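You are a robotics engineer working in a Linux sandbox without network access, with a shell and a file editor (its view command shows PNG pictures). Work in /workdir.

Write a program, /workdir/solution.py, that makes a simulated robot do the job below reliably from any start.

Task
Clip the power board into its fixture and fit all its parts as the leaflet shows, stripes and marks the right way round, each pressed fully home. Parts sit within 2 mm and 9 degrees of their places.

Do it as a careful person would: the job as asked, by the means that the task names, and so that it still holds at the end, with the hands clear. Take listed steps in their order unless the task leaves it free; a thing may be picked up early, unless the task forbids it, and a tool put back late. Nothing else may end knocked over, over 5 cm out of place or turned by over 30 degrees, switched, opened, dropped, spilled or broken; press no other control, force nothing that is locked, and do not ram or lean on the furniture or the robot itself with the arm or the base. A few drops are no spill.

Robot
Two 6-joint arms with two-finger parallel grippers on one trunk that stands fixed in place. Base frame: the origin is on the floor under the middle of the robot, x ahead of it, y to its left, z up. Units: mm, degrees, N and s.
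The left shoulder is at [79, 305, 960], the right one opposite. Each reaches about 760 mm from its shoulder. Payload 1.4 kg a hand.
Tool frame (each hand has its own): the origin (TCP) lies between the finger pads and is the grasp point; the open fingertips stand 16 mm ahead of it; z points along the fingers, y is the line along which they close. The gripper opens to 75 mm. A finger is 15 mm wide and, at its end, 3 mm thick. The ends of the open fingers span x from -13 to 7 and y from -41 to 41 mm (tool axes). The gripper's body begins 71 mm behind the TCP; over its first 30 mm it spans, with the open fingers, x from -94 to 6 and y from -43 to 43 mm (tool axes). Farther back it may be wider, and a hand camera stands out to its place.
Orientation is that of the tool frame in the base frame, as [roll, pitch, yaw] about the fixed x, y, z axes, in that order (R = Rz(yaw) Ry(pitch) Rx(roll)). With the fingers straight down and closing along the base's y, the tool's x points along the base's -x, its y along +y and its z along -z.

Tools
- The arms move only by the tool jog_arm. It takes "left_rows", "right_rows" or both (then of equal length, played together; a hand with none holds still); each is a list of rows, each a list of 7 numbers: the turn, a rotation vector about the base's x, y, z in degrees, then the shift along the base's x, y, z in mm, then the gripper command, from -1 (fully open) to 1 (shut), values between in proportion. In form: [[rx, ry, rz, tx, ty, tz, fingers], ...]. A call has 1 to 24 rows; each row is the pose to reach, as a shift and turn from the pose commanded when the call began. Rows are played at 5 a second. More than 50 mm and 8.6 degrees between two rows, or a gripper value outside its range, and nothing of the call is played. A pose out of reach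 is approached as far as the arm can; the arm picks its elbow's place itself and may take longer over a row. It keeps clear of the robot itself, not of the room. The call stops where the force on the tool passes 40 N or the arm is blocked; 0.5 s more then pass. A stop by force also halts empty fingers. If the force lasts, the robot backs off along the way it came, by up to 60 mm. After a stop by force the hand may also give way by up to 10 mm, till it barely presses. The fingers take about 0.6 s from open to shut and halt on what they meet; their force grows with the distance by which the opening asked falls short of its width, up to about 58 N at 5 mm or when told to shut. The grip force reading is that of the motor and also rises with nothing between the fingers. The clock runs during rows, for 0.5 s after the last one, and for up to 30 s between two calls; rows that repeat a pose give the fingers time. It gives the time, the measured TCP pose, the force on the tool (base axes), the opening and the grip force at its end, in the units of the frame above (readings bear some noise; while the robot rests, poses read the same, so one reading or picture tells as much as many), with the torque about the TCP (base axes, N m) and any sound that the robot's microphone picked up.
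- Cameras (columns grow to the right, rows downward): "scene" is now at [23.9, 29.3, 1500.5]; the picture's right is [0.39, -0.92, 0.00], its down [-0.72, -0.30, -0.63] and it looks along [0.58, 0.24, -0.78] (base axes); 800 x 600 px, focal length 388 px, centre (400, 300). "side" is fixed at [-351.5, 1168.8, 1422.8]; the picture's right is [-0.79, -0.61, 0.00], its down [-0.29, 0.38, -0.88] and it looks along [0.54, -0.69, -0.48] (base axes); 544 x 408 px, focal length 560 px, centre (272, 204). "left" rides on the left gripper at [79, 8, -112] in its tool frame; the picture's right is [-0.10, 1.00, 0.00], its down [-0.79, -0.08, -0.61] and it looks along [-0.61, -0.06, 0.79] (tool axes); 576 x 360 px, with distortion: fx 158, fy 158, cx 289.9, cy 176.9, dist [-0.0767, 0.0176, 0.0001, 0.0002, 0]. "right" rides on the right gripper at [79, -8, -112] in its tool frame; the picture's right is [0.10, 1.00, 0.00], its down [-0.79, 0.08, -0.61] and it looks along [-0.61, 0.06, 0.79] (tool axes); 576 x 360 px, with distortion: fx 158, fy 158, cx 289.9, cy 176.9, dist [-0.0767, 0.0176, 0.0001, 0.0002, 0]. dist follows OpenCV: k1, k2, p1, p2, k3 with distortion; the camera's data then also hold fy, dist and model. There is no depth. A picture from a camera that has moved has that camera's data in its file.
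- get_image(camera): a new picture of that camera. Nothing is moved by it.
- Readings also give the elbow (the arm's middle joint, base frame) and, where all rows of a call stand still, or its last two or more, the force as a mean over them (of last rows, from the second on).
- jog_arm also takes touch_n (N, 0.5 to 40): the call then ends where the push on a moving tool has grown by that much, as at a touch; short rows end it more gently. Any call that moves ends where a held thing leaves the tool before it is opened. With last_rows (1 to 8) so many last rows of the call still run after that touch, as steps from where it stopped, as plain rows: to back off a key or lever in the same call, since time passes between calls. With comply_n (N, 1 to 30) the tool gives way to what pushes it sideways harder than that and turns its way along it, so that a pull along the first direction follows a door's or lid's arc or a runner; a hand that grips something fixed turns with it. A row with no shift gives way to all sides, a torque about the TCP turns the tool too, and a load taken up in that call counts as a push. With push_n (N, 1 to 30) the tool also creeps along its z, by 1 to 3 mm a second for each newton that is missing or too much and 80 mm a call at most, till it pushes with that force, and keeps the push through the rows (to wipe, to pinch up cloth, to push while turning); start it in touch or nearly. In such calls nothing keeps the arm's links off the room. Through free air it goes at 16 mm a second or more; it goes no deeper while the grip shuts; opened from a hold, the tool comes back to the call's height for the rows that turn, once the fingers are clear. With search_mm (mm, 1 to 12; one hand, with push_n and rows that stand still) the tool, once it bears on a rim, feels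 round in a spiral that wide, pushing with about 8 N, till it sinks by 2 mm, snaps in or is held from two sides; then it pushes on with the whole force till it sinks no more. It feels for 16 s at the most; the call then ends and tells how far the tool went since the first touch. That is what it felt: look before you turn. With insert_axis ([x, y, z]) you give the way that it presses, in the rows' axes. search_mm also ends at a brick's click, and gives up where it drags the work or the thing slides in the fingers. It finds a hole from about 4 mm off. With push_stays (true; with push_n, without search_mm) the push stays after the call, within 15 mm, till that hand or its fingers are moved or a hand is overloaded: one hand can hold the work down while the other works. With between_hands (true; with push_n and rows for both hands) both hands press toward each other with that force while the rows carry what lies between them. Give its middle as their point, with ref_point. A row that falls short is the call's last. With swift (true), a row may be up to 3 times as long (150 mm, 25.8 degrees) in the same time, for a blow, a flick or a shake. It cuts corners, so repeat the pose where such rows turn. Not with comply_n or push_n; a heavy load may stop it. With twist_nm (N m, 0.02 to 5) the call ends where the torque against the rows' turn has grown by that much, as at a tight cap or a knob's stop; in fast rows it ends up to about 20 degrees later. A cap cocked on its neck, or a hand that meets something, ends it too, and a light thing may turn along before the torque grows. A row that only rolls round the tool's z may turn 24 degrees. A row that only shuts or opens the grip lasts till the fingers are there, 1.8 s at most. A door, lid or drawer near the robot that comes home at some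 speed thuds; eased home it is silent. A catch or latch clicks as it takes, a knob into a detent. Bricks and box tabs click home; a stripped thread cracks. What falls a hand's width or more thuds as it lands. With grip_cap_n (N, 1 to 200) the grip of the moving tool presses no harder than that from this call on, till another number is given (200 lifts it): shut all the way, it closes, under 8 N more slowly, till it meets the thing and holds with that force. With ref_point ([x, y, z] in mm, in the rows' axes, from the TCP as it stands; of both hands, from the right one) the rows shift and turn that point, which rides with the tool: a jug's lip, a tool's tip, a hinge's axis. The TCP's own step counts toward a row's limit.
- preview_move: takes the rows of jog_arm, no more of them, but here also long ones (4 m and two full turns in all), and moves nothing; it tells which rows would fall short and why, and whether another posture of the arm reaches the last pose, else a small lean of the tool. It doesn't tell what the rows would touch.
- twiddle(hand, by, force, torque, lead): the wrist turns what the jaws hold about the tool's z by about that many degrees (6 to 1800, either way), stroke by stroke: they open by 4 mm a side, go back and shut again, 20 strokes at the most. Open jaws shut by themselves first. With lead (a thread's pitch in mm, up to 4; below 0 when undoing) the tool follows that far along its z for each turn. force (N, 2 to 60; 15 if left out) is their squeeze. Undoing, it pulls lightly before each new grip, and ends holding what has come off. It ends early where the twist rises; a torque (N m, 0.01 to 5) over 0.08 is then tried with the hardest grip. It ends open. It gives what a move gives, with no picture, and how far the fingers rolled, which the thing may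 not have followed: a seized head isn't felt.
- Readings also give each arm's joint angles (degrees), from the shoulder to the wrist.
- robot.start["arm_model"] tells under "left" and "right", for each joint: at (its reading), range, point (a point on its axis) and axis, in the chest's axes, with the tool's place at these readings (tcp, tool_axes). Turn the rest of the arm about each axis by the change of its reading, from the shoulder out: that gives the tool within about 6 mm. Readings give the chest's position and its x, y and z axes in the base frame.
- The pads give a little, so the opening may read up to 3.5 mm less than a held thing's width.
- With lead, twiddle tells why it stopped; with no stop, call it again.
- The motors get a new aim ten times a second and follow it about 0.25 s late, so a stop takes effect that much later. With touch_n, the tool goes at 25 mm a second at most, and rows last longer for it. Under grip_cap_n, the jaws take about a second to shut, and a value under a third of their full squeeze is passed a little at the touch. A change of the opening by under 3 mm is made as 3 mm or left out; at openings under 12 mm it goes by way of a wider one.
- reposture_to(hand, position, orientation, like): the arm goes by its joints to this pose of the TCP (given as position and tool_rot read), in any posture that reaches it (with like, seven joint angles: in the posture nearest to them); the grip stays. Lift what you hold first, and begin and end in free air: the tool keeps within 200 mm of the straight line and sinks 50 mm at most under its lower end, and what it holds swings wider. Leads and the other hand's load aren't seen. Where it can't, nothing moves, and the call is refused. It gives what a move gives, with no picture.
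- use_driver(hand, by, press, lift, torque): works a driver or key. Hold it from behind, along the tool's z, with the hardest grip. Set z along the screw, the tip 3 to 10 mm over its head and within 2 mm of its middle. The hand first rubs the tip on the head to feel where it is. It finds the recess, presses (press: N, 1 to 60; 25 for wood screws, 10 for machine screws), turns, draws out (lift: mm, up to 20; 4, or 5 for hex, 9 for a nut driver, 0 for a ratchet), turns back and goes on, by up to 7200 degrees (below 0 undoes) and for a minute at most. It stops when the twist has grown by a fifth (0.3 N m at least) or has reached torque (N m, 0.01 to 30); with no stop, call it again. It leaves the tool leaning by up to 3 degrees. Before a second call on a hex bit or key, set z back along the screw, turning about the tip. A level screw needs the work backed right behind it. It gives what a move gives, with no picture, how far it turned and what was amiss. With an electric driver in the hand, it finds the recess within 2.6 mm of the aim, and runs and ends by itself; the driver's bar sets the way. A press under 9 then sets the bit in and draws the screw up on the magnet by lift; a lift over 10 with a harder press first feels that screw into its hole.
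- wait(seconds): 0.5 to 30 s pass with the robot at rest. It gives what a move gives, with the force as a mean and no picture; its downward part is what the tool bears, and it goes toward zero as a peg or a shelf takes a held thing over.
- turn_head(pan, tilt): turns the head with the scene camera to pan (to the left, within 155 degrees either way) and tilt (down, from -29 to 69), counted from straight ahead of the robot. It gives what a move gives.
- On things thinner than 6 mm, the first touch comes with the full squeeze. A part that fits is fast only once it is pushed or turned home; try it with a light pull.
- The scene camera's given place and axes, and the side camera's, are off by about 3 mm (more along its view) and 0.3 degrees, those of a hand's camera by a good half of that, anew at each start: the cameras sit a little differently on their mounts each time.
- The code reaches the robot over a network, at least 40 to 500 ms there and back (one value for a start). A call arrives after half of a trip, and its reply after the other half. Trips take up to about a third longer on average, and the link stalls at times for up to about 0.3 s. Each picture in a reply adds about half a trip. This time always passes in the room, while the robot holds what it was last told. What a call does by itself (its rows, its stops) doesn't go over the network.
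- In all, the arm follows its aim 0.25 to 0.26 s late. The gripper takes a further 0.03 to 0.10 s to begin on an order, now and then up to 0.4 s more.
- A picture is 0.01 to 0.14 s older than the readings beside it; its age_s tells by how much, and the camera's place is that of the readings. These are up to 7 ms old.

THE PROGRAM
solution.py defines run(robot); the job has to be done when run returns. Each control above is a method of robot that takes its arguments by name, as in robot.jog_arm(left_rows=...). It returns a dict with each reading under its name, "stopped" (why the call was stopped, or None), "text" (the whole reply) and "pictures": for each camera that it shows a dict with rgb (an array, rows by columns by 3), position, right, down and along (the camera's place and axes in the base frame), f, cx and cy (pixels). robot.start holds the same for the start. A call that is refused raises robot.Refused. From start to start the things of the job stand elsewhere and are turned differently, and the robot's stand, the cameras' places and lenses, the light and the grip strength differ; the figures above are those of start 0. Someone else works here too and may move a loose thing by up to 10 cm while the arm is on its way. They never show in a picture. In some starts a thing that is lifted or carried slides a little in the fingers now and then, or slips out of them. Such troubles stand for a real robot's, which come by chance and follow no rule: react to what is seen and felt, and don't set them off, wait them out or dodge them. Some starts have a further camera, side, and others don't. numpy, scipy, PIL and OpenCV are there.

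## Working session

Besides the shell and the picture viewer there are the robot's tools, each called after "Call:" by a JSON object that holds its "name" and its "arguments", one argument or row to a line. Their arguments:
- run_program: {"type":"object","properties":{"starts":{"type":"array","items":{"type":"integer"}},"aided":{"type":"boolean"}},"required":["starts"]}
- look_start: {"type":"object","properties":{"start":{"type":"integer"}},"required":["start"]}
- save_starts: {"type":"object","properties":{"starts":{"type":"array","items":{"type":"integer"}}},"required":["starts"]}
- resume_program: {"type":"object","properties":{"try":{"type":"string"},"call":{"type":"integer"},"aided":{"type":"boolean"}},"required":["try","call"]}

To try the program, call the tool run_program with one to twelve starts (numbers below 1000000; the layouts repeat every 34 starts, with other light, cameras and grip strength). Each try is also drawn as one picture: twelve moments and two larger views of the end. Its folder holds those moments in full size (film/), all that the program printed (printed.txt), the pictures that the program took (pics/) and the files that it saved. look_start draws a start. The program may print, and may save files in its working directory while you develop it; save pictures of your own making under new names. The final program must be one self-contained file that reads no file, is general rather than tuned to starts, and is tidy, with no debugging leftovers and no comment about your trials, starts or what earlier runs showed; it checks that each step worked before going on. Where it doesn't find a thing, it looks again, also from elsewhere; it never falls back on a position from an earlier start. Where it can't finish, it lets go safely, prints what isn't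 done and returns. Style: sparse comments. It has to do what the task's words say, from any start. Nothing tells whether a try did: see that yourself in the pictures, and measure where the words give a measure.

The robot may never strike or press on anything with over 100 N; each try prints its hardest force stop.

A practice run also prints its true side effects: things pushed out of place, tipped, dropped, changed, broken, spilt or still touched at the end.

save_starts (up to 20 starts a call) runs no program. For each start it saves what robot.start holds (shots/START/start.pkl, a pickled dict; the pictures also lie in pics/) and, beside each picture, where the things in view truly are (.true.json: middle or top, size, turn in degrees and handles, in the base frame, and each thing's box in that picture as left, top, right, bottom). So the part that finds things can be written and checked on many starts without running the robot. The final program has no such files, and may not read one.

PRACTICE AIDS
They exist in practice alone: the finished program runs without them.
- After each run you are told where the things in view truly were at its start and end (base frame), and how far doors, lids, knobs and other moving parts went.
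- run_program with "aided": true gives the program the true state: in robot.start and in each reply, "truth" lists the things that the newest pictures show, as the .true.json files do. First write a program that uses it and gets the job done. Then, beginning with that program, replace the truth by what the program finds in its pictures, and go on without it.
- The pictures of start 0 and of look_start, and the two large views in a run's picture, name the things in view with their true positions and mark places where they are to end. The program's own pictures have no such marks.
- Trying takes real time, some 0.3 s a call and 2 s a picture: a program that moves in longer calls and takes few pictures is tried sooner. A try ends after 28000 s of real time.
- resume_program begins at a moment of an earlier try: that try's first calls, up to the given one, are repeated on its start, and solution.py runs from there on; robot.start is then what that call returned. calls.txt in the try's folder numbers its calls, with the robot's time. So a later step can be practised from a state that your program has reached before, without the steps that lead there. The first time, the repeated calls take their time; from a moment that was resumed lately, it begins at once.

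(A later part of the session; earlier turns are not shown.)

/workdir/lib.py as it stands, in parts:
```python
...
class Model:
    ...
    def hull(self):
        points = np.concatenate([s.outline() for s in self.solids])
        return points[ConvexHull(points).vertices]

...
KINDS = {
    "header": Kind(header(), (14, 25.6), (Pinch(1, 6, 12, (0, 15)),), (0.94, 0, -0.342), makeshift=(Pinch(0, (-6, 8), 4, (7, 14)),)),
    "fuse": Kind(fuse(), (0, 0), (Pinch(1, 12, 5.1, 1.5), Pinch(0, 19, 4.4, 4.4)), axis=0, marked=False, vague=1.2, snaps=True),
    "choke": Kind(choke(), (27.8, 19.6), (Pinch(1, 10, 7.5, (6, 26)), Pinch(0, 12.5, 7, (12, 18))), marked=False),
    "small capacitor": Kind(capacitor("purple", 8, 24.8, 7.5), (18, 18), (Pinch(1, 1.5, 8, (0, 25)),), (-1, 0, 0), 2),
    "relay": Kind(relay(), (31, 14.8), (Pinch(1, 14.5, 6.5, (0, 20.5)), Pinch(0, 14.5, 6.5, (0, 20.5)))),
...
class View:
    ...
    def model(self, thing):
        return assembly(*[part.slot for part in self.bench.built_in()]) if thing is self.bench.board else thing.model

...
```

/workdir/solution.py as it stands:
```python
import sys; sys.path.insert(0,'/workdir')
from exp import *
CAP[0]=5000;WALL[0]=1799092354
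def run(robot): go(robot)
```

```bash
cd /workdir && cat src/a_geometry.py | head -130; cat exp.py mkdev.py; tail -40 runs/044_start24/solution.py; grep -n "PLATES\|REST\b" src/*.py
```

```text
"""Clips the power board into its fixture and fits its parts as the leaflet shows."""
import itertools
import math
from contextlib import suppress
from copy import copy
from dataclasses import dataclass, field, replace
from functools import cached_property, lru_cache, partial

import cv2
import numpy as np
from scipy.linalg import block_diag
from scipy.ndimage import maximum_filter
from scipy.spatial import ConvexHull
from scipy.spatial.distance import cdist
from scipy.spatial.transform import Rotation

cv2.setNumThreads(1)

TABLE = 740.0
SIDE = {"left": 1, "right": -1}
OTHER = {"left": "right", "right": "left"}
UP = np.array([0.0, 0.0, 1.0])
rad, deg, norm = np.radians, np.degrees, np.linalg.norm


# ---------------------------------------------------------------- geometry

def about(axis, a):
    R, i, j = np.zeros(np.shape(a) + (3, 3)), (axis + 1) % 3, (axis + 2) % 3
    R[..., axis, axis], R[..., i, i], R[..., j, i] = 1, np.cos(a), np.sin(a)
    R[..., j, j], R[..., i, j] = R[..., i, i], -R[..., j, i]
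    return R


rx, ry, rz = (partial(about, axis) for axis in range(3))


def pose(R=None, p=(0, 0, 0)):
    T = np.zeros(np.broadcast_shapes(np.shape(R)[:-2], np.shape(p)[:-1]) + (4, 4))
    T[..., :3, :3], T[..., :3, 3], T[..., 3, 3] = np.eye(3) if R is None else R, p, 1
    return T


def inv(T):
    R = np.swapaxes(T[..., :3, :3], -1, -2)
    return pose(R, -(R @ T[..., :3, 3:])[..., 0])


def apply(T, P):
    """Points under one pose, or under each of many."""
    P = np.asarray(P, float)
    return P @ np.swapaxes(T[..., :3, :3], -1, -2) + (T[..., None, :3, 3] if T.ndim > 2 and P.ndim > 1 else T[..., :3, 3])


def shifted(T, d):
    return pose(T[..., :3, :3], T[..., :3, 3] + d)


def turned(T, R, centre):
    """A pose turned about a point."""
    return pose(R, centre - R @ centre) @ T


def rotvec(R):
    return cv2.Rodrigues(np.ascontiguousarray(R, float))[0].ravel()


def rotation(v):
    return cv2.Rodrigues(np.ascontiguousarray(v, float))[0]


def twist(v):
    return pose(rotation(v[3:]), v[:3])


def untwist(T):
    return np.r_[T[:3, 3], Rotation.from_matrix(T[:3, :3]).as_rotvec()]


def skew(p):
    return np.array([[0, -p[2], p[1]], [p[2], 0, -p[0]], [-p[1], p[0], 0]])


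def adjoint(T):
    R = T[:3, :3]
    return np.block([[R, skew(T[:3, 3]) @ R], [np.zeros((3, 3)), R]])


def carried(cov, frame):
    return adjoint(frame) @ cov @ adjoint(frame).T


def spread(shift, turn, frame=np.eye(4)):
    """Covariance of a pose, from deviations (mm, degrees) in a frame that is given in the pose's own."""
    return carried(np.diag(np.r_[np.broadcast_to(shift, 3), rad(np.broadcast_to(turn, 3))] ** 2), frame)


def unit(v):
    return np.asarray(v, float) / np.maximum(norm(v, axis=-1, keepdims=True), 1e-9)


def angle(A, B):
    return deg(np.arccos(np.clip(((A[..., :3, :3] * B[..., :3, :3]).sum((-1, -2)) - 1) / 2, -1, 1)))


def heading(T):
    return math.atan2(T[1, 0], T[0, 0])


def aim(yaw, lean, roll=0.0):
    """Tool orientation: its camera looks toward yaw, and the fingers lean that way from straight down."""
    return rz(rad(yaw)) @ rx(rad(roll)) @ ry(rad(180 - lean))


# ---------------------------------------------------------------- arm

LIMITS = rad([[-148, 173], [-88, 118], [28, 175], [-88, 88], [-88, 88], [-118, 118]])
UPPER, FORE, BEND = 264.0, math.hypot(245, 60), math.atan2(60, 245)
FLANGE = np.array([44, 0, 166.3])
LINK_MASSES = 1.2, 1.0, 0.45, 0.4, 0.6
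LINK_CENTRES = (0, 0, 132), (-50, 0, 120), (0, 0, 55), (0, 0, 35), (-40, 0, -85)
GIVE = rad([0, 0.06, 0.03, 0.4, 0.3, 0.3])
BACKLASH = rad([0.19, 0.06, 0.02, 0.02, 0.05, 0.07])
FRICTION = rad([0.23, 0.84, 0.41, 0.32, 0.41, 0.34])
STIFFNESS = np.array([80.0, 80, 80, 10, 10, 10])


def links(hand, q):
    """Frames at the shoulder, the elbow, the wrist's two joints and the TCP."""
    s, q = SIDE[hand], np.moveaxis(q, -1, 0)
import sys; sys.path.insert(0,'/workdir')
from lib import *
import resource,pickle,time,os,json,traceback
from dev import fixture_from,things
np.set_printoptions(precision=1,suppress=True,linewidth=200)
NAME={'signal header':'header','cartridge fuse':'fuse','ring choke':'choke','board relay':'relay','finned regulator':'regulator'}
def tw(T): return untwist(T)*[1,1,1,57.3,57.3,57.3]
def show(c,size=200,gam=.7):
    ims=[c.seen,np.where(c.free[...,None],c.drawn,0)]
    k=size/max(c.seen.shape[:2]); ims=[(255*(i.clip(0,255)/255)**gam).astype(np.uint8) for i in ims]
    return np.hstack([cv2.resize(i[::-1,::-1,::-1],None,fx=k,fy=k,interpolation=cv2.INTER_CUBIC) for i in ims])
CAP=[4200];WALL=[1e99];T0=time.time()
def learned(a,short):
    ways,points=axes(a.hand,links(a.hand,a.q))
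    with open('learn.txt','a') as f: print(json.dumps([a.rig.reply['t'],a.hand,a.weight,a.clamped,*[np.round(deg(x),3).tolist() for x in (short,a.droop,a.friction,np.sign(a.lead)/57.2958,np.cross(ways,a.reading[:3,3]-points)[:,2]/1000/STIFFNESS)]]),file=f)
Arm.learned=learned
class Counted:
    "counts the calls, and keeps what stopped them"
    def __init__(s,r,n=0): s.true=[];s.r=r;s.n=n;s.start=r.start;s.Refused=r.Refused;s.log=print
    def __getattr__(s,k):
        def f(**kw):
            s.n+=1;r=getattr(s.r,k)(**kw)
            if r.get('t',0)>CAP[0] or time.time()>WALL[0]: raise SystemExit
            extra=[l[:150] for l in r['text'].split('\n') if l.startswith('stopped') or 'other arm' in l or 'out of reach' in l or 'sound' in l or 'heard' in l]
            if extra: s.log('  !!' if k!='preview_move' else '  ??',extra)
            if k=='get_image' and 'truth' in r: s.true=things(r['truth'])
            return r
        return f
def kindof(n): return Kind(OPEN_FIXTURE) if n=='fixture' else BOARD if n=='board' else KINDS[n]
class Dev(Job):
    n=0;cheat=True
    def log(s,*a):
        with open('log.txt','a') as f: print(f"{s.rig.reply['t']:.0f}",*[round(float(x),2) if isinstance(x,(float,np.floating)) else x for x in a],file=f)
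    def keep(s,view,thing,**kw):
        s.n+=1;p=view.picture(thing)
        if not hasattr(view,'file'): view.file=f'shot{s.n:03d}.png';cv2.imwrite(view.file,p.rgb[...,::-1])
        lab=lambda t:(t.name,t.world)
        pickle.dump(dict(name=thing and thing.name,hand=view.arm.hand,file=view.file,f=p.lens.f,centre=p.lens.centre,dist=p.lens.dist,soft=p.lens.softness,camera=p.camera,T=thing and thing.world,
            tools=[(a.hand,a.gap,a.tool) for a in s.arms.values()],held=getattr(thing,'holder',None) and thing.holder.hand,others=[lab(t) for t in s.parts if t is not thing],**kw),open(f'fit{s.n:03d}.pkl','wb'))
    def offtruth(s,thing,view=None):
        if not hasattr(s,'piv'): s.piv={t['name']:t for n in (startno()%34,) for c in ('scene','side','left','right') if os.path.exists(f:=f'/workdir/shots/{n}/pics/000_{c}.true.json') for t in json.load(open(f))['things'] if 'pivot' in t} if startno()<34 else {}
        true=getattr(view,'true',s.rig.robot.true);s.piv.update({t['name']:t for t in true if 'pivot' in t})
        mine=[t for t in true if NAME.get(t['name'],t['name'])==thing.name]
        if len({n.split()[1] for n in s.piv})<2 or not mine: return ''
        T=shifted(fixture_from(s.piv.values())[0],-.9*UP)@inv(s.fixture.T)@thing.world;c=apply(T,thing.model.box.centre);t=min(mine,key=lambda t:norm(c-t['centre']))
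        d=c-t['centre'];return f"|T {d[0]:.0f} {d[1]:.0f} {d[2]:.0f} y{(deg(heading(T))-t['yaw']+180)%360-180:.0f} t{deg(math.acos(T[2,2].clip(-1,1)))-t['tilt']:.0f}"
    def note(s,view,thing,found):
        s.keep(view,thing,match=found.match,off=s.offtruth(thing,view))
        s.log('  see',s.n,view.arm.hand[0],thing.name[:9],round(found.match,2),int(found.gain),round(found.presence,2),*([tw(inv(view.before)@thing.world).round().astype(int)] if thing.name not in('board','fixture') and getattr(view,'whose',0) is thing else []),s.offtruth(thing,view))
        if found.last: cv2.imwrite(f'fit{s.n:03d}.jpg',show(found.last))
    def weighed(s,part,ways,fits):
        o=sorted(range(len(fits)),key=lambda k:-ways[k][1]-fits[k].gain)
        s.log('  weigh',len(ways),[(k,int(ways[k][1]),int(fits[k].gain)) for k in o[:4]])
    def identified(s,place,found):
        s.keep(View.last,None,place=place,true=View.last.true,k=0);s.log('ident',s.n,place[:2],*[f"{n[:8]} {sc:.0f} M{m:.2f} m{f[0][1].match:.2f} p{f[0][1].presence:.2f} |" for sc,m,n,f in found])
        for sc,m,n,f in sorted(found,key=lambda e:e[0]):
            if f[0][1].last: cv2.imwrite(f'fit{s.n:03d}.jpg',show(f[0][1].last))
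    def furnished(s,f): s.log(' furn',[(int(e.gain),round(float(e.match),2)) for e in f])
    def charted(s,view,odd):
        s.n+=1;p=view.source;cv2.imwrite(f'scene{s.n:03d}.png',p.rgb[...,::-1]);pickle.dump((dict(f=p.lens.f,cx=p.lens.centre[0]+.5,cy=p.lens.centre[1]+.5),p.camera,{h:a.q for h,a in s.arms.items()}),open(f'scene{s.n:03d}.pkl','wb'))
        cv2.imwrite(f'odd{s.n:03d}.jpg',np.vstack([view.picture.rgb[...,::-1].astype(np.uint8),cv2.cvtColor(np.clip(odd*8,0,255).astype(np.uint8),cv2.COLOR_GRAY2BGR)]))
    def dabbed(s,part,k,spot,landed,turn): s.log('  dab',k,spot,landed,turn)
    def pressed(s,arm,push): s.log('  press',push,arm.force,*[tw(inv(s.board.T)@p.world)[:3] for p in s.parts if p.holder])
    def planned(s,part,a,b,G): s.log('plan',part.name,a,getattr(b,'hand',b),G and (G.width[0],tw(G.T[0])))
    def troubled(s,t): s.log('TROUBLE',t,'@'+'.'.join(f.name for f in traceback.extract_tb(t.__traceback__)[-4:-1]),*[deg(a.q).round().astype(int) for a in s.arms.values() if 'hand' in str(t) or 'arm' in str(t)])
    def truth(s,cam='scene'): return things(s.rig.robot.get_image(camera=cam)['truth'])
    def mark(s,what):
        s.log('==',what,'call',s.rig.robot.n,'cpu',int(time.process_time()),'MB',resource.getrusage(0).ru_maxrss//1024);dump(s,f'state{s.rig.robot.n}.pkl')
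    def seize(s,arm,part):
        w=part.world;r=super().seize(arm,part);s.log('  seize',arm.hand,r,arm.gap,part.width,tw(inv(w)@part.world));return r
    def gauge(s,p): w=p.T;super().gauge(p);s.log('  gauged',tw(inv(p.T)),'moved',tw(inv(w)@p.T))
    def turned_round(s,off): s.way=tw(off)
    def sits(s,part,view):
        r=super().sits(part,view);s.log('  sits',r,SLOTS.index(part.slot),s.way,int(part.credit));return r
    def slid(s,x): s.log('  shift',x);return x
    def belongs(s,*a): r=super().belongs(*a);r and s.log('  belongs');return r
    def read_clip(s,arm,p): super().read_clip(arm,p);s.log('  clip',p,arm.hand,s.clips[p])
_obs=View.observe
def observe(s,thing,least=.5): s.before=thing.world;s.whose=thing;return _obs(s,thing,least)
View.observe=observe
def allthings(b): return [t for t in b.belief.spans if isinstance(t,Thing)]
def dump(b,name):
    r,lenses,rep,fu=b.rig.robot,b.rig.lenses,b.rig.reply,(b.furniture,b.leaflet)
    for t in allthings(b): t.kind=t.model=None
    b.rig.robot=b.rig.reply=None;b.furniture,b.leaflet=[[(m.solids,T) for m,T in x] for x in fu];b.calls=r.n
    b.rig.lenses={k:(dict(f=l.f,cx=l.centre[0]+.5,cy=l.centre[1]+.5,dist=l.dist),l.height,l.width,l.softness) for k,l in lenses.items()}
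    c=b.__class__;b.__class__=Dev;pickle.dump(b,open(name,'wb'));b.__class__=c;b.rig.robot,b.rig.lenses,b.rig.reply,(b.furniture,b.leaflet)=r,lenses,rep,fu;rekind(b)
def rekind(b):
    for t in allthings(b):
        t.kind=kindof(t.name);t.model=t.kind.model
        if t.slot: t.slot=SLOTS[SLOTS.index(t.slot)]
def load(robot,name,cls=None):
    b=pickle.load(open('/workdir/runs/'+name+'.pkl','rb'));b.__class__=cls or b.__class__;b.rig.robot=Counted(robot,b.calls);b.rig.robot.log=b.log;b.rig.reply=robot.start;b.n=0
    if not hasattr(b,'leaflet'): b.leaflet,b.props,b.duds=b.hiders[:1],[],[];[setattr(t,'slides',0) for t in allthings(b)]
    if getattr(b,'top',None) is not None: b.inland=Map.depths(b.top)
    for k,(d,h,w,soft) in b.rig.lenses.items(): b.rig.lenses[k]=Lens(dict(d,rgb=np.zeros((h,w,3))));b.rig.lenses[k].softness=soft
    b.furniture,b.leaflet=[[(Model(s),T) for s,T in x] for x in (b.furniture,b.leaflet)];rekind(b);return b
def txt(b): return [l for l in b.rig.reply['text'].split('\n') if (l.split(':')[0] not in b.rig.reply or l.startswith('stopped')) and 'joints allow' not in l and 'stops so far' not in l]+[b.rig.reply['stopped']]
_init=View.__init__
def init(s,*a): _init(s,*a);View.last=s;s.true=s.bench.rig.robot.true
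View.__init__=init
def begin(robot,cls=Dev):
    r=Counted(robot);b=cls(r);r.log=b.log;return b
def startno(): return int(os.getcwd().split('start')[-1].split('_')[0])

def go(robot,state=None,upto=99,cls=Dev,skip=()):
    b=load(robot,state,cls) if state else begin(robot,cls)
    first=getattr(b,'stage',0);bad=0
    for k,(name,step) in zip(range(upto),b.steps()):
        if k>=first and k not in skip:
            b.stage=k;b.mishap=b.mishap and Trouble('x');b.mark(f'{k} {name}')
            try:
                if m:=b.attempt(step): raise m
            except SystemExit: b.log('FAILED cap');return b
            except Exception as e:
                b.log('FAILED',e if isinstance(e,Trouble) else traceback.format_exc()[-900:]);print('failed',name);bad+=1
                b.mishap=Trouble('x')
                if k<3 or bad>2: return b
    b.stage=k+1;b.mark('end')
    return b
import sys,time
wall=int(sys.argv[1]);args=sys.argv[2] if len(sys.argv)>2 else ''
open('/workdir/solution.py','w').write(f"import sys; sys.path.insert(0,'/workdir')\nfrom exp import *\nCAP[0]=5000;WALL[0]={int(time.time())+wall}\ndef run(robot): go(robot{args})\n")
import sys; sys.path.insert(0,'/workdir')
from exp import *
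import lib
def run(robot):
    b=begin(robot);lib.ROCK={24:0,58:2,92:3.5,126:5}[startno()]
    b.survey()
    for arm in b.arms.values(): b.park(b.other(arm));b.calibrate(arm)
    b.mounted=True
    for name,pl in (('header',(471,-248,750)),('three-way terminal',(354,193,750))):
        b.inspect([np.array(pl,float)]);p=b.parts[-1];b.check(p);b.log('base',p.T[2,2:]);b.fetch(p,b.goal(p));v=View(b,p.holder);b.examine(v,p)
        print(name,[(t['name'][:6],t['centre'],t['tilt']) for t in v.true if 'plate' in t['name']])
        b.release(p);b.parts.remove(p)
src/b_models.py:462:PLATES = (Model([Solid("pink", 100, 90, (0, 9)), Solid("pink", (-98, -60), (-61, -43), (9, 18))]), Model([Solid("pink", 120, 32, (0, 9))]))
src/b_models.py:463:REST = Model([Solid("white", 75, 45, (0, 3))] + [Solid("white", (s * 63, s * 75), 45, (0, 22)) for s in (-1, 1)])
src/g_find.py:180:        for model, span in zip(PLATES + (REST,), (45, 90, 90)):
src/h_plan.py:91:            if model is not REST and (np.abs(apply(inv(T) @ part.world, part.model.legs)) < model.box.half + 3)[:, :2].all(1).any():
```

```bash
cd /workdir && cp -r src src_bak17 && cat ed.py && sed -n 1,75p src/f_cell.py | sed -n 8,75p && grep -n "^PIN\|^def \|^class " src/b_models.py src/e_grasps.py src/c_vision.py && python - <<'E'
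from lib import *
for n,k in KINDS.items(): print(n,k.model.box.half.round(1),k.model.box.centre.round(1),np.round(k.model.legs,1).tolist(),k.model.hull[:,2].min())
E
```

```text
def sub(p,*pairs):
    p='/workdir/'+p;s=open(p).read()
    for a,b in pairs:
        if isinstance(a,tuple):
            i=s.index(a[0]);j=s.index(a[1],i) if a[1] else len(s);s=s[:i]+b+s[j:]
        else:
            assert a in s,(p,a);s=s.replace(a,b)
    open(p,'w').write(s)

class View:
    """A picture from a hand's camera, good until something moves."""

    def __init__(self, bench, arm):
        self.bench, self.arm, self.shot = bench, arm, bench.rig.picture(arm.hand)

    def picture(self, thing=None):
        return Picture(self.shot.lens, self.shot.rgb, self.arm.tool @ self.arm.seat, self.bench.in_the_way(thing, self.arm))

    def model(self, thing):
        return assembly(*[part.slot for part in self.bench.built_in()]) if thing is self.bench.board else thing.model

    def expect(self, thing, T):
        """How the errors shift a thing against the camera, and how unsure that makes its place in the picture."""
        arm, belief = self.arm, self.bench.belief
        camera = adjoint(inv(arm.seat)) @ arm.effect() + belief.effect(arm, np.eye(6), 18)
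        H = thing.effect() - adjoint(inv(T) @ arm.tool @ arm.seat) @ camera
        middle = thing.model.middle
        sight = apply(inv(T) @ arm.tool @ arm.seat, (0, 0, 0)) - middle
        size = thing.model.box.half.max()
        noise = spread(0.15, 0.08 + 8 / size, pose(None, middle))
        noise[:3, :3] += np.outer(sight, sight) * (thing.kind.vague / size) ** 2
        return H, H @ belief.cov @ H.T + noise

    def measure(self, thing, start=None):
        picture, T, model = self.picture(thing), thing.world, self.model(thing)
        cov, size = self.expect(thing, T)[1], model.box.half.max()
        points, root = np.r_[[thing.model.middle], thing.model.box.corners], np.linalg.cholesky(cov)
        moves = np.array([picture.project(apply(T @ twist(d), points)) - picture.project(apply(T, points)) for d in root.T])
        doubt, starts = np.median(np.sqrt((moves ** 2).sum((0, 2)))), [start]
        scales = [s for s in (4, 2.5, 1.5, 0.8) if s < doubt and s < 0.12 * size] + [0, 0]
        if start is None and doubt > 0.8 + 1.2 * scales[0]:
            sight = thing.middle - self.arm.eye
            search = Search(picture, thing.middle, norm(model.box.half), min(2.5 * doubt * norm(sight) / picture.lens.f, 60), sight)
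            turns, depths = (-0.1, 0, 0.1) if size > 90 else (0,), (-0.12, 0, 0.15) if size > 90 and doubt > 12 else (0,)
            for _, found in search.best(model, [shifted(T @ pose(rz(a)), d * sight) for a in turns for d in depths], 1):
                J, off = moves[:, 0], picture.project(apply(found, points[0])) - picture.project(thing.middle)
                starts += [found if size > 90 else T @ twist(root @ J @ np.linalg.solve(J.T @ J + 0.1 * np.eye(2), off))] * int(norm(off) > 1.5)
        return max((fit(picture, model, T, cov, scales, start) for start in starts), key=lambda found: found.gain)

    def accept(self, thing, found):
        H, cov = self.expect(thing, thing.world)
        self.bench.belief.update(H, cov, found.cov, untwist(inv(thing.world) @ found.T))
        thing.eyes.append(apply(inv(thing.world), self.arm.eye))

    def weigh(self, part):
        """Counts the picture for and against the other ways in which a part may be turned."""
        picture, T, loose = self.picture(part), part.world, spread(1, 4, pose(None, part.model.middle))
        cov, ways = self.expect(part, T)[1] + loose, [(np.eye(4), 0.0)] + part.rivals
        starts, fits = [self.measure(part).T], [Estimate(T, cov, gain=-np.inf)] * len(ways)
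        for start in starts:
            anew = [fit(picture, part.model, T @ F, carried(cov, inv(F)), (0.7, 0, 0), start @ F) for F, _ in ways]
            fits = [max(pair, key=lambda found: found.gain) for pair in zip(fits, anew)]
            best = int(np.argmax([found.gain for found in fits]))
            if best and len(starts) < 2:
                starts.append(fits[best].T @ inv(ways[best][0]))
        scores = np.array([score + found.gain - (0 if part.holder else 30 * part.kind.oddity(found.T)) for (_, score), found in zip(ways, fits)])
        best = int(np.argmax(scores))
        self.bench.weighed(part, ways, fits)
        if fits[best].match < 0.4:
            return
        F = ways[best][0]
        part.rivals = [(inv(F) @ way, score - scores[best]) for k, ((way, _), score) in enumerate(zip(ways, scores))
                       if k != best and score > scores[best] - SURE]
        if best:
            part.put(part.T @ F, carried(self.bench.belief.of(part) + loose, inv(F)), part.holder)

src/b_models.py:25:class Solid:
src/b_models.py:57:class Wedge(Solid):
src/b_models.py:70:def near(c, r):
src/b_models.py:74:def post(paint, x, y, r, z):
src/b_models.py:78:class Model:
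src/b_models.py:108:def mark(paints, where, paint):
src/b_models.py:112:PIN = 5.0
src/b_models.py:115:def pins(places):
src/b_models.py:119:def capacitor(paint, r, height, pitch):
src/b_models.py:130:def terminal(paint, ways):
src/b_models.py:141:def header():
src/b_models.py:147:def relay():
src/b_models.py:155:def choke():
src/b_models.py:165:def transformer():
src/b_models.py:179:def regulator():
src/b_models.py:188:def fuse():
src/b_models.py:199:def silkscreen():
src/b_models.py:250:def board_model():
src/b_models.py:259:def assembly(*slots):
src/b_models.py:275:def fixture_model():
src/b_models.py:293:def clip_model():
src/b_models.py:303:def leaflet_model():
src/b_models.py:311:def wing(pivot, turn):
src/b_models.py:317:def fingers(gap, pieces=2):
src/b_models.py:323:def gripper(hand, gap, camera=True):
src/b_models.py:331:def bulk(hand, gap, leeway=0):
src/b_models.py:346:class Pinch(Solid):
src/b_models.py:355:class Kind:
src/b_models.py:416:class Slot:
src/e_grasps.py:5:def clearance(poses, balls, obstacles, most=30.0):
src/e_grasps.py:20:def height(poses, balls):
src/e_grasps.py:24:def apart(hand, q, other):
src/e_grasps.py:31:def rim(model, T):
src/e_grasps.py:40:class Grasps:
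src/e_grasps.py:68:def draw(costs, n):
src/e_grasps.py:73:def tight(gap, least):
src/e_grasps.py:77:def together(hand, givers, takers):
src/e_grasps.py:89:def weakness(kind, face, T):
src/e_grasps.py:107:def grasps(kind, rough=False):
src/c_vision.py:5:def blur(img, sigma):
src/c_vision.py:9:def grow(mask, n):
src/c_vision.py:13:def fill_in(img, known, sigma=1.5):
src/c_vision.py:22:class Lens:
src/c_vision.py:66:class Picture:
src/c_vision.py:84:def cast(lens, model, T, box, fine=1):
src/c_vision.py:115:class Drawing:
src/c_vision.py:163:def nearest(picture, box):
src/c_vision.py:177:def band(img, weight, scale, wide):
src/c_vision.py:187:def slope(img, axis):
src/c_vision.py:191:class Comparison:
src/c_vision.py:289:class Estimate:
src/c_vision.py:307:def fit(picture, model, T, cov, scales=(1.5, 0.7, 0, 0), start=None):
src/c_vision.py:320:def squash(img):
src/c_vision.py:324:def shades(rgb):
src/c_vision.py:331:def correlate(img, template):
src/c_vision.py:335:class Search:
src/c_vision.py:399:def unlike(seen, colour):
src/c_vision.py:408:class Sieve(Search):
src/c_vision.py:445:def lying(rests, place, level, step=20):
header [ 7.  12.   9.8] [1.  0.  5.2] [[0.0, -6.0, -0.0], [0.0, 6.0, -0.0]] -4.7
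fuse [19.  5.  5.] [0. 0. 0.] [] -5.0
choke [12.9  9.  16.2] [ 0.   0.  11.6] [[-9.0, -6.0, -0.0], [-9.0, 6.0, -0.0], [9.0, -6.0, -0.0], [9.0, 6.0, -0.0]] -4.7
small capacitor [ 8.   8.  14.8] [ 0.  0. 10.] [[-3.8, 0.0, -0.0], [3.8, 0.0, -0.0]] -4.7
relay [14.5  6.5 12.6] [0.  0.  7.9] [[-10.0, -3.8, -0.0], [-10.0, 3.8, -0.0], [10.0, 0.0, -0.0]] -4.7
four-way terminal [20.   7.  12.4] [0.  0.  7.7] [[-15.0, 0.0, -0.0], [-5.0, 0.0, -0.0], [5.0, 0.0, -0.0], [15.0, 0.0, -0.0]] -4.7
three-way terminal [15.   7.  12.4] [0.  0.  7.7] [[-10.0, 0.0, -0.0], [0.0, 0.0, -0.0], [10.0, 0.0, -0.0]] -4.7
transformer [21.  17.5 18.4] [ 0.   0.  13.6] [[-12.0, -13.0, -0.0], [12.0, -13.0, -0.0], [-12.0, 13.0, -0.0], [0.0, 13.0, -0.0], [12.0, 13.0, -0.0]] -4.7
regulator [17.  11.5 21.8] [ 0.   0.  17.2] [[-14.0, 3.8, -0.0], [14.0, 3.8, -0.0], [-5.0, -9.4, -0.0], [0.0, -9.4, -0.0], [5.0, -9.4, -0.0]] -4.7
large capacitor [12.5 12.5 22.6] [ 0.   0.  17.9] [[-5.0, 0.0, -0.0], [5.0, 0.0, -0.0]] -4.7
```

```bash
cd /workdir && sed -n '/^class Grasps/,/^def grasps/p' src/e_grasps.py | head -60; sed -n '/^class Search/,$p' src/c_vision.py; sed -n '/^def fit/,/^class /p' src/c_vision.py | head -40; sed -n 172,200p src/g_find.py
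```

```text
class Grasps:
    """Tool poses in a part's frame, the part's width there, and what each costs."""
    T: np.ndarray
    width: np.ndarray
    cost: np.ndarray

    def __getitem__(self, which):
        return Grasps(self.T[which], self.width[which], self.cost[which])

    def __len__(self):
        return len(self.T)

    def plus(self, cost):
        """These grasps with a further cost, the cheapest first, without the impossible ones."""
        total = self.cost + cost
        return Grasps(self.T, self.width, total)[np.argsort(total)[:np.isfinite(total).sum()]]

    def sample(self, n):
        return self[draw(self.cost, n)]

    @staticmethod
    def join(sets):
        return Grasps(*(np.concatenate([getattr(s, name) for s in sets]) for name in ("T", "width", "cost")))


CHANCE = np.random.default_rng(0)


def draw(costs, n):
    """Which n to look into: mostly cheap ones."""
    return np.argsort(costs - 0.3 * CHANCE.gumbel(size=len(costs)))[:n]


def tight(gap, least):
    return np.where(gap > least, (2.2 / np.maximum(gap - least + 1.5, 1)) ** 2, np.inf)


def together(hand, givers, takers):
    """The cost of both grippers being on a part, for each pair of grasps."""
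    rel = inv(givers.T)[:, None] @ takers.T
    gaps = np.where(rel[..., 2, 2] < 0.6, 8.0, -1.0)
    for a, b in itertools.product(np.unique(givers.width), np.unique(takers.width)):
        for own, other, count in ((a, b + 10, 16), (a + 6, b, 16), (a, b + 10, None), (a + 6, b, None)):
            which = (gaps > 3) & (givers.width == a)[:, None] & (takers.width == b)
            room = clearance(rel[which], bulk(OTHER[hand], other)[:count], [(gripper(hand, own), np.eye(4))], 8.0)
            gaps[which] = np.minimum(gaps[which], room)
    return tight(gaps, 3)


def weakness(kind, face, T):
    """From 0 for a full grip to over 1 for one that can't be trusted."""
    u, v = (face.across + 1) % 3, (face.across + 2) % 3
    steps = np.linspace(-0.92, 0.92, 12)
    spots = np.tile(face.centre, (144, 1))
    spots[:, [u, v]] += np.array(list(itertools.product(steps, steps))) * face.half[[u, v]]
    x, _, z = np.moveaxis(apply(inv(T), spots), -1, 0)
    touch = (z < 16) & (z > -4) & (x < EDGE) & (x > FINGER[0][1] + 0.9 * (z - 16))
    count = touch.sum(1) + 1e-6
    centre = touch @ spots / count[:, None]
    reach = np.sqrt(np.maximum(touch @ (spots * spots).sum(1) / count - (centre * centre).sum(1), 1e-6))
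class Search:
    """Tries many poses of a thing around one place in a picture."""

    def __init__(self, picture, place, size, reach, normal=UP, grain=0.05):
        self.picture, self.lens, self.normal = picture, picture.lens, normal
        centre = apply(inv(picture.camera), place)
        self.box = u0, v0, u1, v1 = self.lens.window(pose(None, centre), Solid("black", *[size + reach] * 2, min(size / 3, 15)), 6)
        self.usable = min(u1 - u0, v1 - v0) > 16
        if not self.usable:
            return
        per_mm = self.lens.f / centre[2]
        self.scale = np.clip(min(grain * size, 4) * per_mm, 0.4, 4)
        self.reach = int(reach * per_mm) + 1
        self.seen = seen = picture.rgb[v0:v1, u0:u1].astype(np.float32)
        free = ~grow(nearest(picture, self.box) < centre[2] + size / 2, 1)
        self.ground = np.median(seen[free] if free.any() else seen.reshape(-1, 3), 0)
        self.light = np.clip(self.ground.sum() / 280, 0.6, 1.2)
        free = free.astype(np.float32)[..., None]
        self.wide = 2.2 + 2 * self.scale
        self.pad = int(size * per_mm)
        self.target = np.pad(squash(band(shades(seen), free, self.scale, self.wide)) * free, [[self.pad], [self.pad], [0]])
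        self.free = np.pad(free[..., 0], self.pad)

    def gains(self, drawing, up, cut):
        drawn = drawing.layers @ drawing.colours(up, self.ground / self.light) * self.light + (1 - drawing.cover[..., None]) * self.ground
        drawn = shades(blur(drawn, self.lens.softness))
        template = squash(blur(drawn, self.scale) - blur(drawn, self.wide))
        template *= (grow(drawing.cover > 0, 2) * (1 - np.minimum(blur(drawing.layers @ GLITTER[drawing.groups // 6], 1.5), 0.8)))[..., None]
        return 2 * correlate(self.target[cut], template) - 0.8 * correlate(self.free[cut], (template * template).sum(2))

    def score(self, model, T):
        """How much of the picture the model explains near T, and the pose shifted along the plane to where it does."""
        C = inv(self.picture.camera) @ T
        box = u0, v0, u1, v1 = self.lens.window(C, model.box, int(self.wide))
        corner, size = np.array([u0 - self.box[0], v0 - self.box[1]]) + self.pad, np.array([u1 - u0, v1 - v0])
        lo, hi = np.maximum(corner - self.reach, 0), np.minimum(corner + size + self.reach, self.free.shape[::-1])
        cut = np.s_[lo[1]:hi[1], lo[0]:hi[0]]
        if size.min() < 6 or (hi - lo < size).any():
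            return -1e9, T
        drawing = Drawing(self.lens, model, C, box, 1)
        if not len(drawing.groups):
            return -1e9, T
        _, best, _, spot = cv2.minMaxLoc(self.gains(drawing, T[2, :3], cut))
        middle = apply(T, model.middle)
        uv = self.picture.project(middle) + spot + lo - corner
        return best, shifted(T, self.picture.on_plane(uv, middle, self.normal) - middle)

    def climb(self, model, gain, T, axes):
        """Turns a pose about some of the world's axes as long as that helps."""
        for step in rad((12, 12, 6)):
            for axis in axes:
                tries = [self.score(model, turned(T, about(axis, a), apply(T, model.middle))) for a in (-step, step)]
                gain, T = max([(gain, T)] + tries, key=lambda g: g[0])
        return gain, T

    def best(self, model, poses, keep, least=0):
        """The best poses that differ from each other."""
        found = []
        for gain, T in sorted((self.score(model, T) for T in poses) if self.usable else [], key=lambda g: -g[0]):
            if gain > least and len(found) < keep and all(angle(T, other) > 35 for _, other in found):
                found.append((gain, T))
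        return found


def unlike(seen, colour):
    """From 0 where shades are those of a colour in light, shadow or glare, to 1 where they are far from it."""
    least = np.float32(1)
    for light, glare in itertools.product((0.3, 0.45, 0.65, 0.9, 1.25), (0, 15, 45)):
        tone = shades(light * colour + glare)
        least = np.minimum(least, ((seen - tone) ** 2).sum(-1) / (17 + 0.25 * norm(tone[:2])) ** 2 + glare / 120)
    return least


class Sieve(Search):
    """A search for small parts, which also counts the area that has their colours rather than the ground's."""

    def __init__(self, picture, place, reach, flats, on_table):
        super().__init__(picture, place, 30, reach)
        if not self.usable:
            return
        self.hues, self.known = shades(blur(self.seen, 0.8)), {}
        rays, eye = self.lens.rays(self.box) @ picture.camera[:3, :3].T, picture.camera[:3, 3]
        spots = eye + rays * (place[2] - eye[2]) / np.minimum(rays[..., 2:], -0.01)
        bare = on_table(spots.reshape(-1, 3)).reshape(rays.shape[:2]) & ~grow(np.isfinite(nearest(picture, self.box)), 3)
        self.strange = unlike(self.hues, COLOURS[PAINT["table"]]) * bare
        around = shades(cv2.medianBlur(self.seen.astype(np.uint8), 2 * min(int(1.35 * self.pad), 100) + 1))
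        self.strange = np.minimum(self.strange, ((self.hues - around) ** 2).sum(2) / 13 ** 2)
        for model, T in flats:
            for paint in {solid.paint for solid in model.solids if solid.half.max() > 5}:
                piece = Model([solid for solid in model.solids if solid.paint == paint])
                cover = grow(np.isfinite(nearest(replace(picture, others=[(piece, T)]), self.box)), self.pad // 4)
                self.strange[cover] = np.minimum(self.strange[cover], unlike(self.hues[cover], COLOURS[paint]))

    def evidence(self, paint):
        if paint not in self.known:
            favour = 0.6 * self.strange if paint == PAINT["chrome"] else self.strange - unlike(self.hues, COLOURS[paint])
            self.known[paint] = np.pad(favour.clip(-0.15 if paint in SHINY else -1), self.pad) * self.free
        return self.known[paint]

    def gains(self, drawing, up, cut):
        total, ring = 0.5 * super().gains(drawing, up, cut), grow(drawing.cover > 0, 5) & ~grow(drawing.cover > 0, 1)
        for paint in np.unique(drawing.groups // 6):
            layer = drawing.layers[..., drawing.groups // 6 == paint].sum(2)
            if (share := layer.sum() / drawing.cover.sum()) > 0.04:
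                total += correlate(self.evidence(paint)[cut], layer)
            if share > 0.3:
                total -= correlate(self.evidence(paint)[cut].clip(0), share * ring)
        return total


def lying(rests, place, level, step=20):
    """Poses of a thing at rest on a level."""
    return [pose(rz(yaw), [*place[:2], level]) @ rest for rest in rests for yaw in rad(np.arange(0, 360, step))]
def fit(picture, model, T, cov, scales=(1.5, 0.7, 0, 0), start=None):
    """The pose of a model that best explains a picture, given a pose T that is known with covariance cov."""
    information, prior = np.linalg.inv(cov), inv(picture.camera) @ T
    result = Estimate(T if start is None else start, cov)
    for scale in scales:
        comparison = Comparison(picture, model, result.T, scale, 1 if scale > 1 else 2)
        if comparison.count < 12:
            return Estimate(T, cov)
        found, H = comparison.refine(prior, information)
        result = Estimate(picture.camera @ found, np.linalg.inv(H + information))
    return Estimate(result.T, result.cov, *comparison.verdict(), comparison)


def squash(img):
    return img / np.sqrt((img * img).sum(2, keepdims=True) + 150)


def shades(rgb):
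    """Two channels of hue, which light and shadow leave alone, and a weak one of brightness."""
    r, g, b = np.moveaxis(np.asarray(rgb, np.float32), -1, 0)
    total = np.maximum(r + g + b, 0) + 45
    return np.stack([230 * (r - g) / total, 135 * (r + g - 2 * b) / total, 32 * np.log(total)], -1)


def correlate(img, template):
    return cv2.matchTemplate(img, template.astype(np.float32), cv2.TM_CCORR)


class Search:
        self.top = view.table()
        self.inland = Map.depths(self.top)
        if not self.fixture:
            self.find_fixture(view)
        if not self.board:
            self.find_board(view)
        self.leaflet = self.leaflet or self.find_leaflet(picture)
        self.furniture, ahead = [], deg(heading(self.fixture.T))
        for model, span in zip(PLATES + (REST,), (45, 90, 90)):
            found = Map(replace(picture, others=picture.others + self.leaflet + self.flats())).locate(model, TABLE, ahead + np.arange(-span, span, 9))
            self.furnished([found])
            if found.match > 0.4 and found.presence > 0.3 and found.gain > 0:
                self.furniture.append((model, found.T))
        self.props = [] if self.mounted else [(Model([Solid("white", 100, 85, (-40, -3))]), self.board.T)]

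    def charted(self, *a):
        pass

    def flats(self):
        return self.furniture + [(FIXTURE, self.fixture.T), (BOARD.model, self.board.T)] + self.clip_poses()

    def bare(self, spots):
        return Map.at(self.plain, spots) > 27

    def ground(self, place, radius):
        """The lowest and the highest level that a thing at some place may lie on."""
        ring = np.array([(r * math.cos(a), r * math.sin(a)) for r in (0, radius / 2, radius) for a in rad(range(0, 360, 45))])
        levels = np.arange(TABLE, TABLE + 25, 0.5)
        P = np.dstack([np.broadcast_to((place[:2] + ring)[:, None], (len(ring), len(levels), 2)), np.tile(levels, (len(ring), 1))])
```

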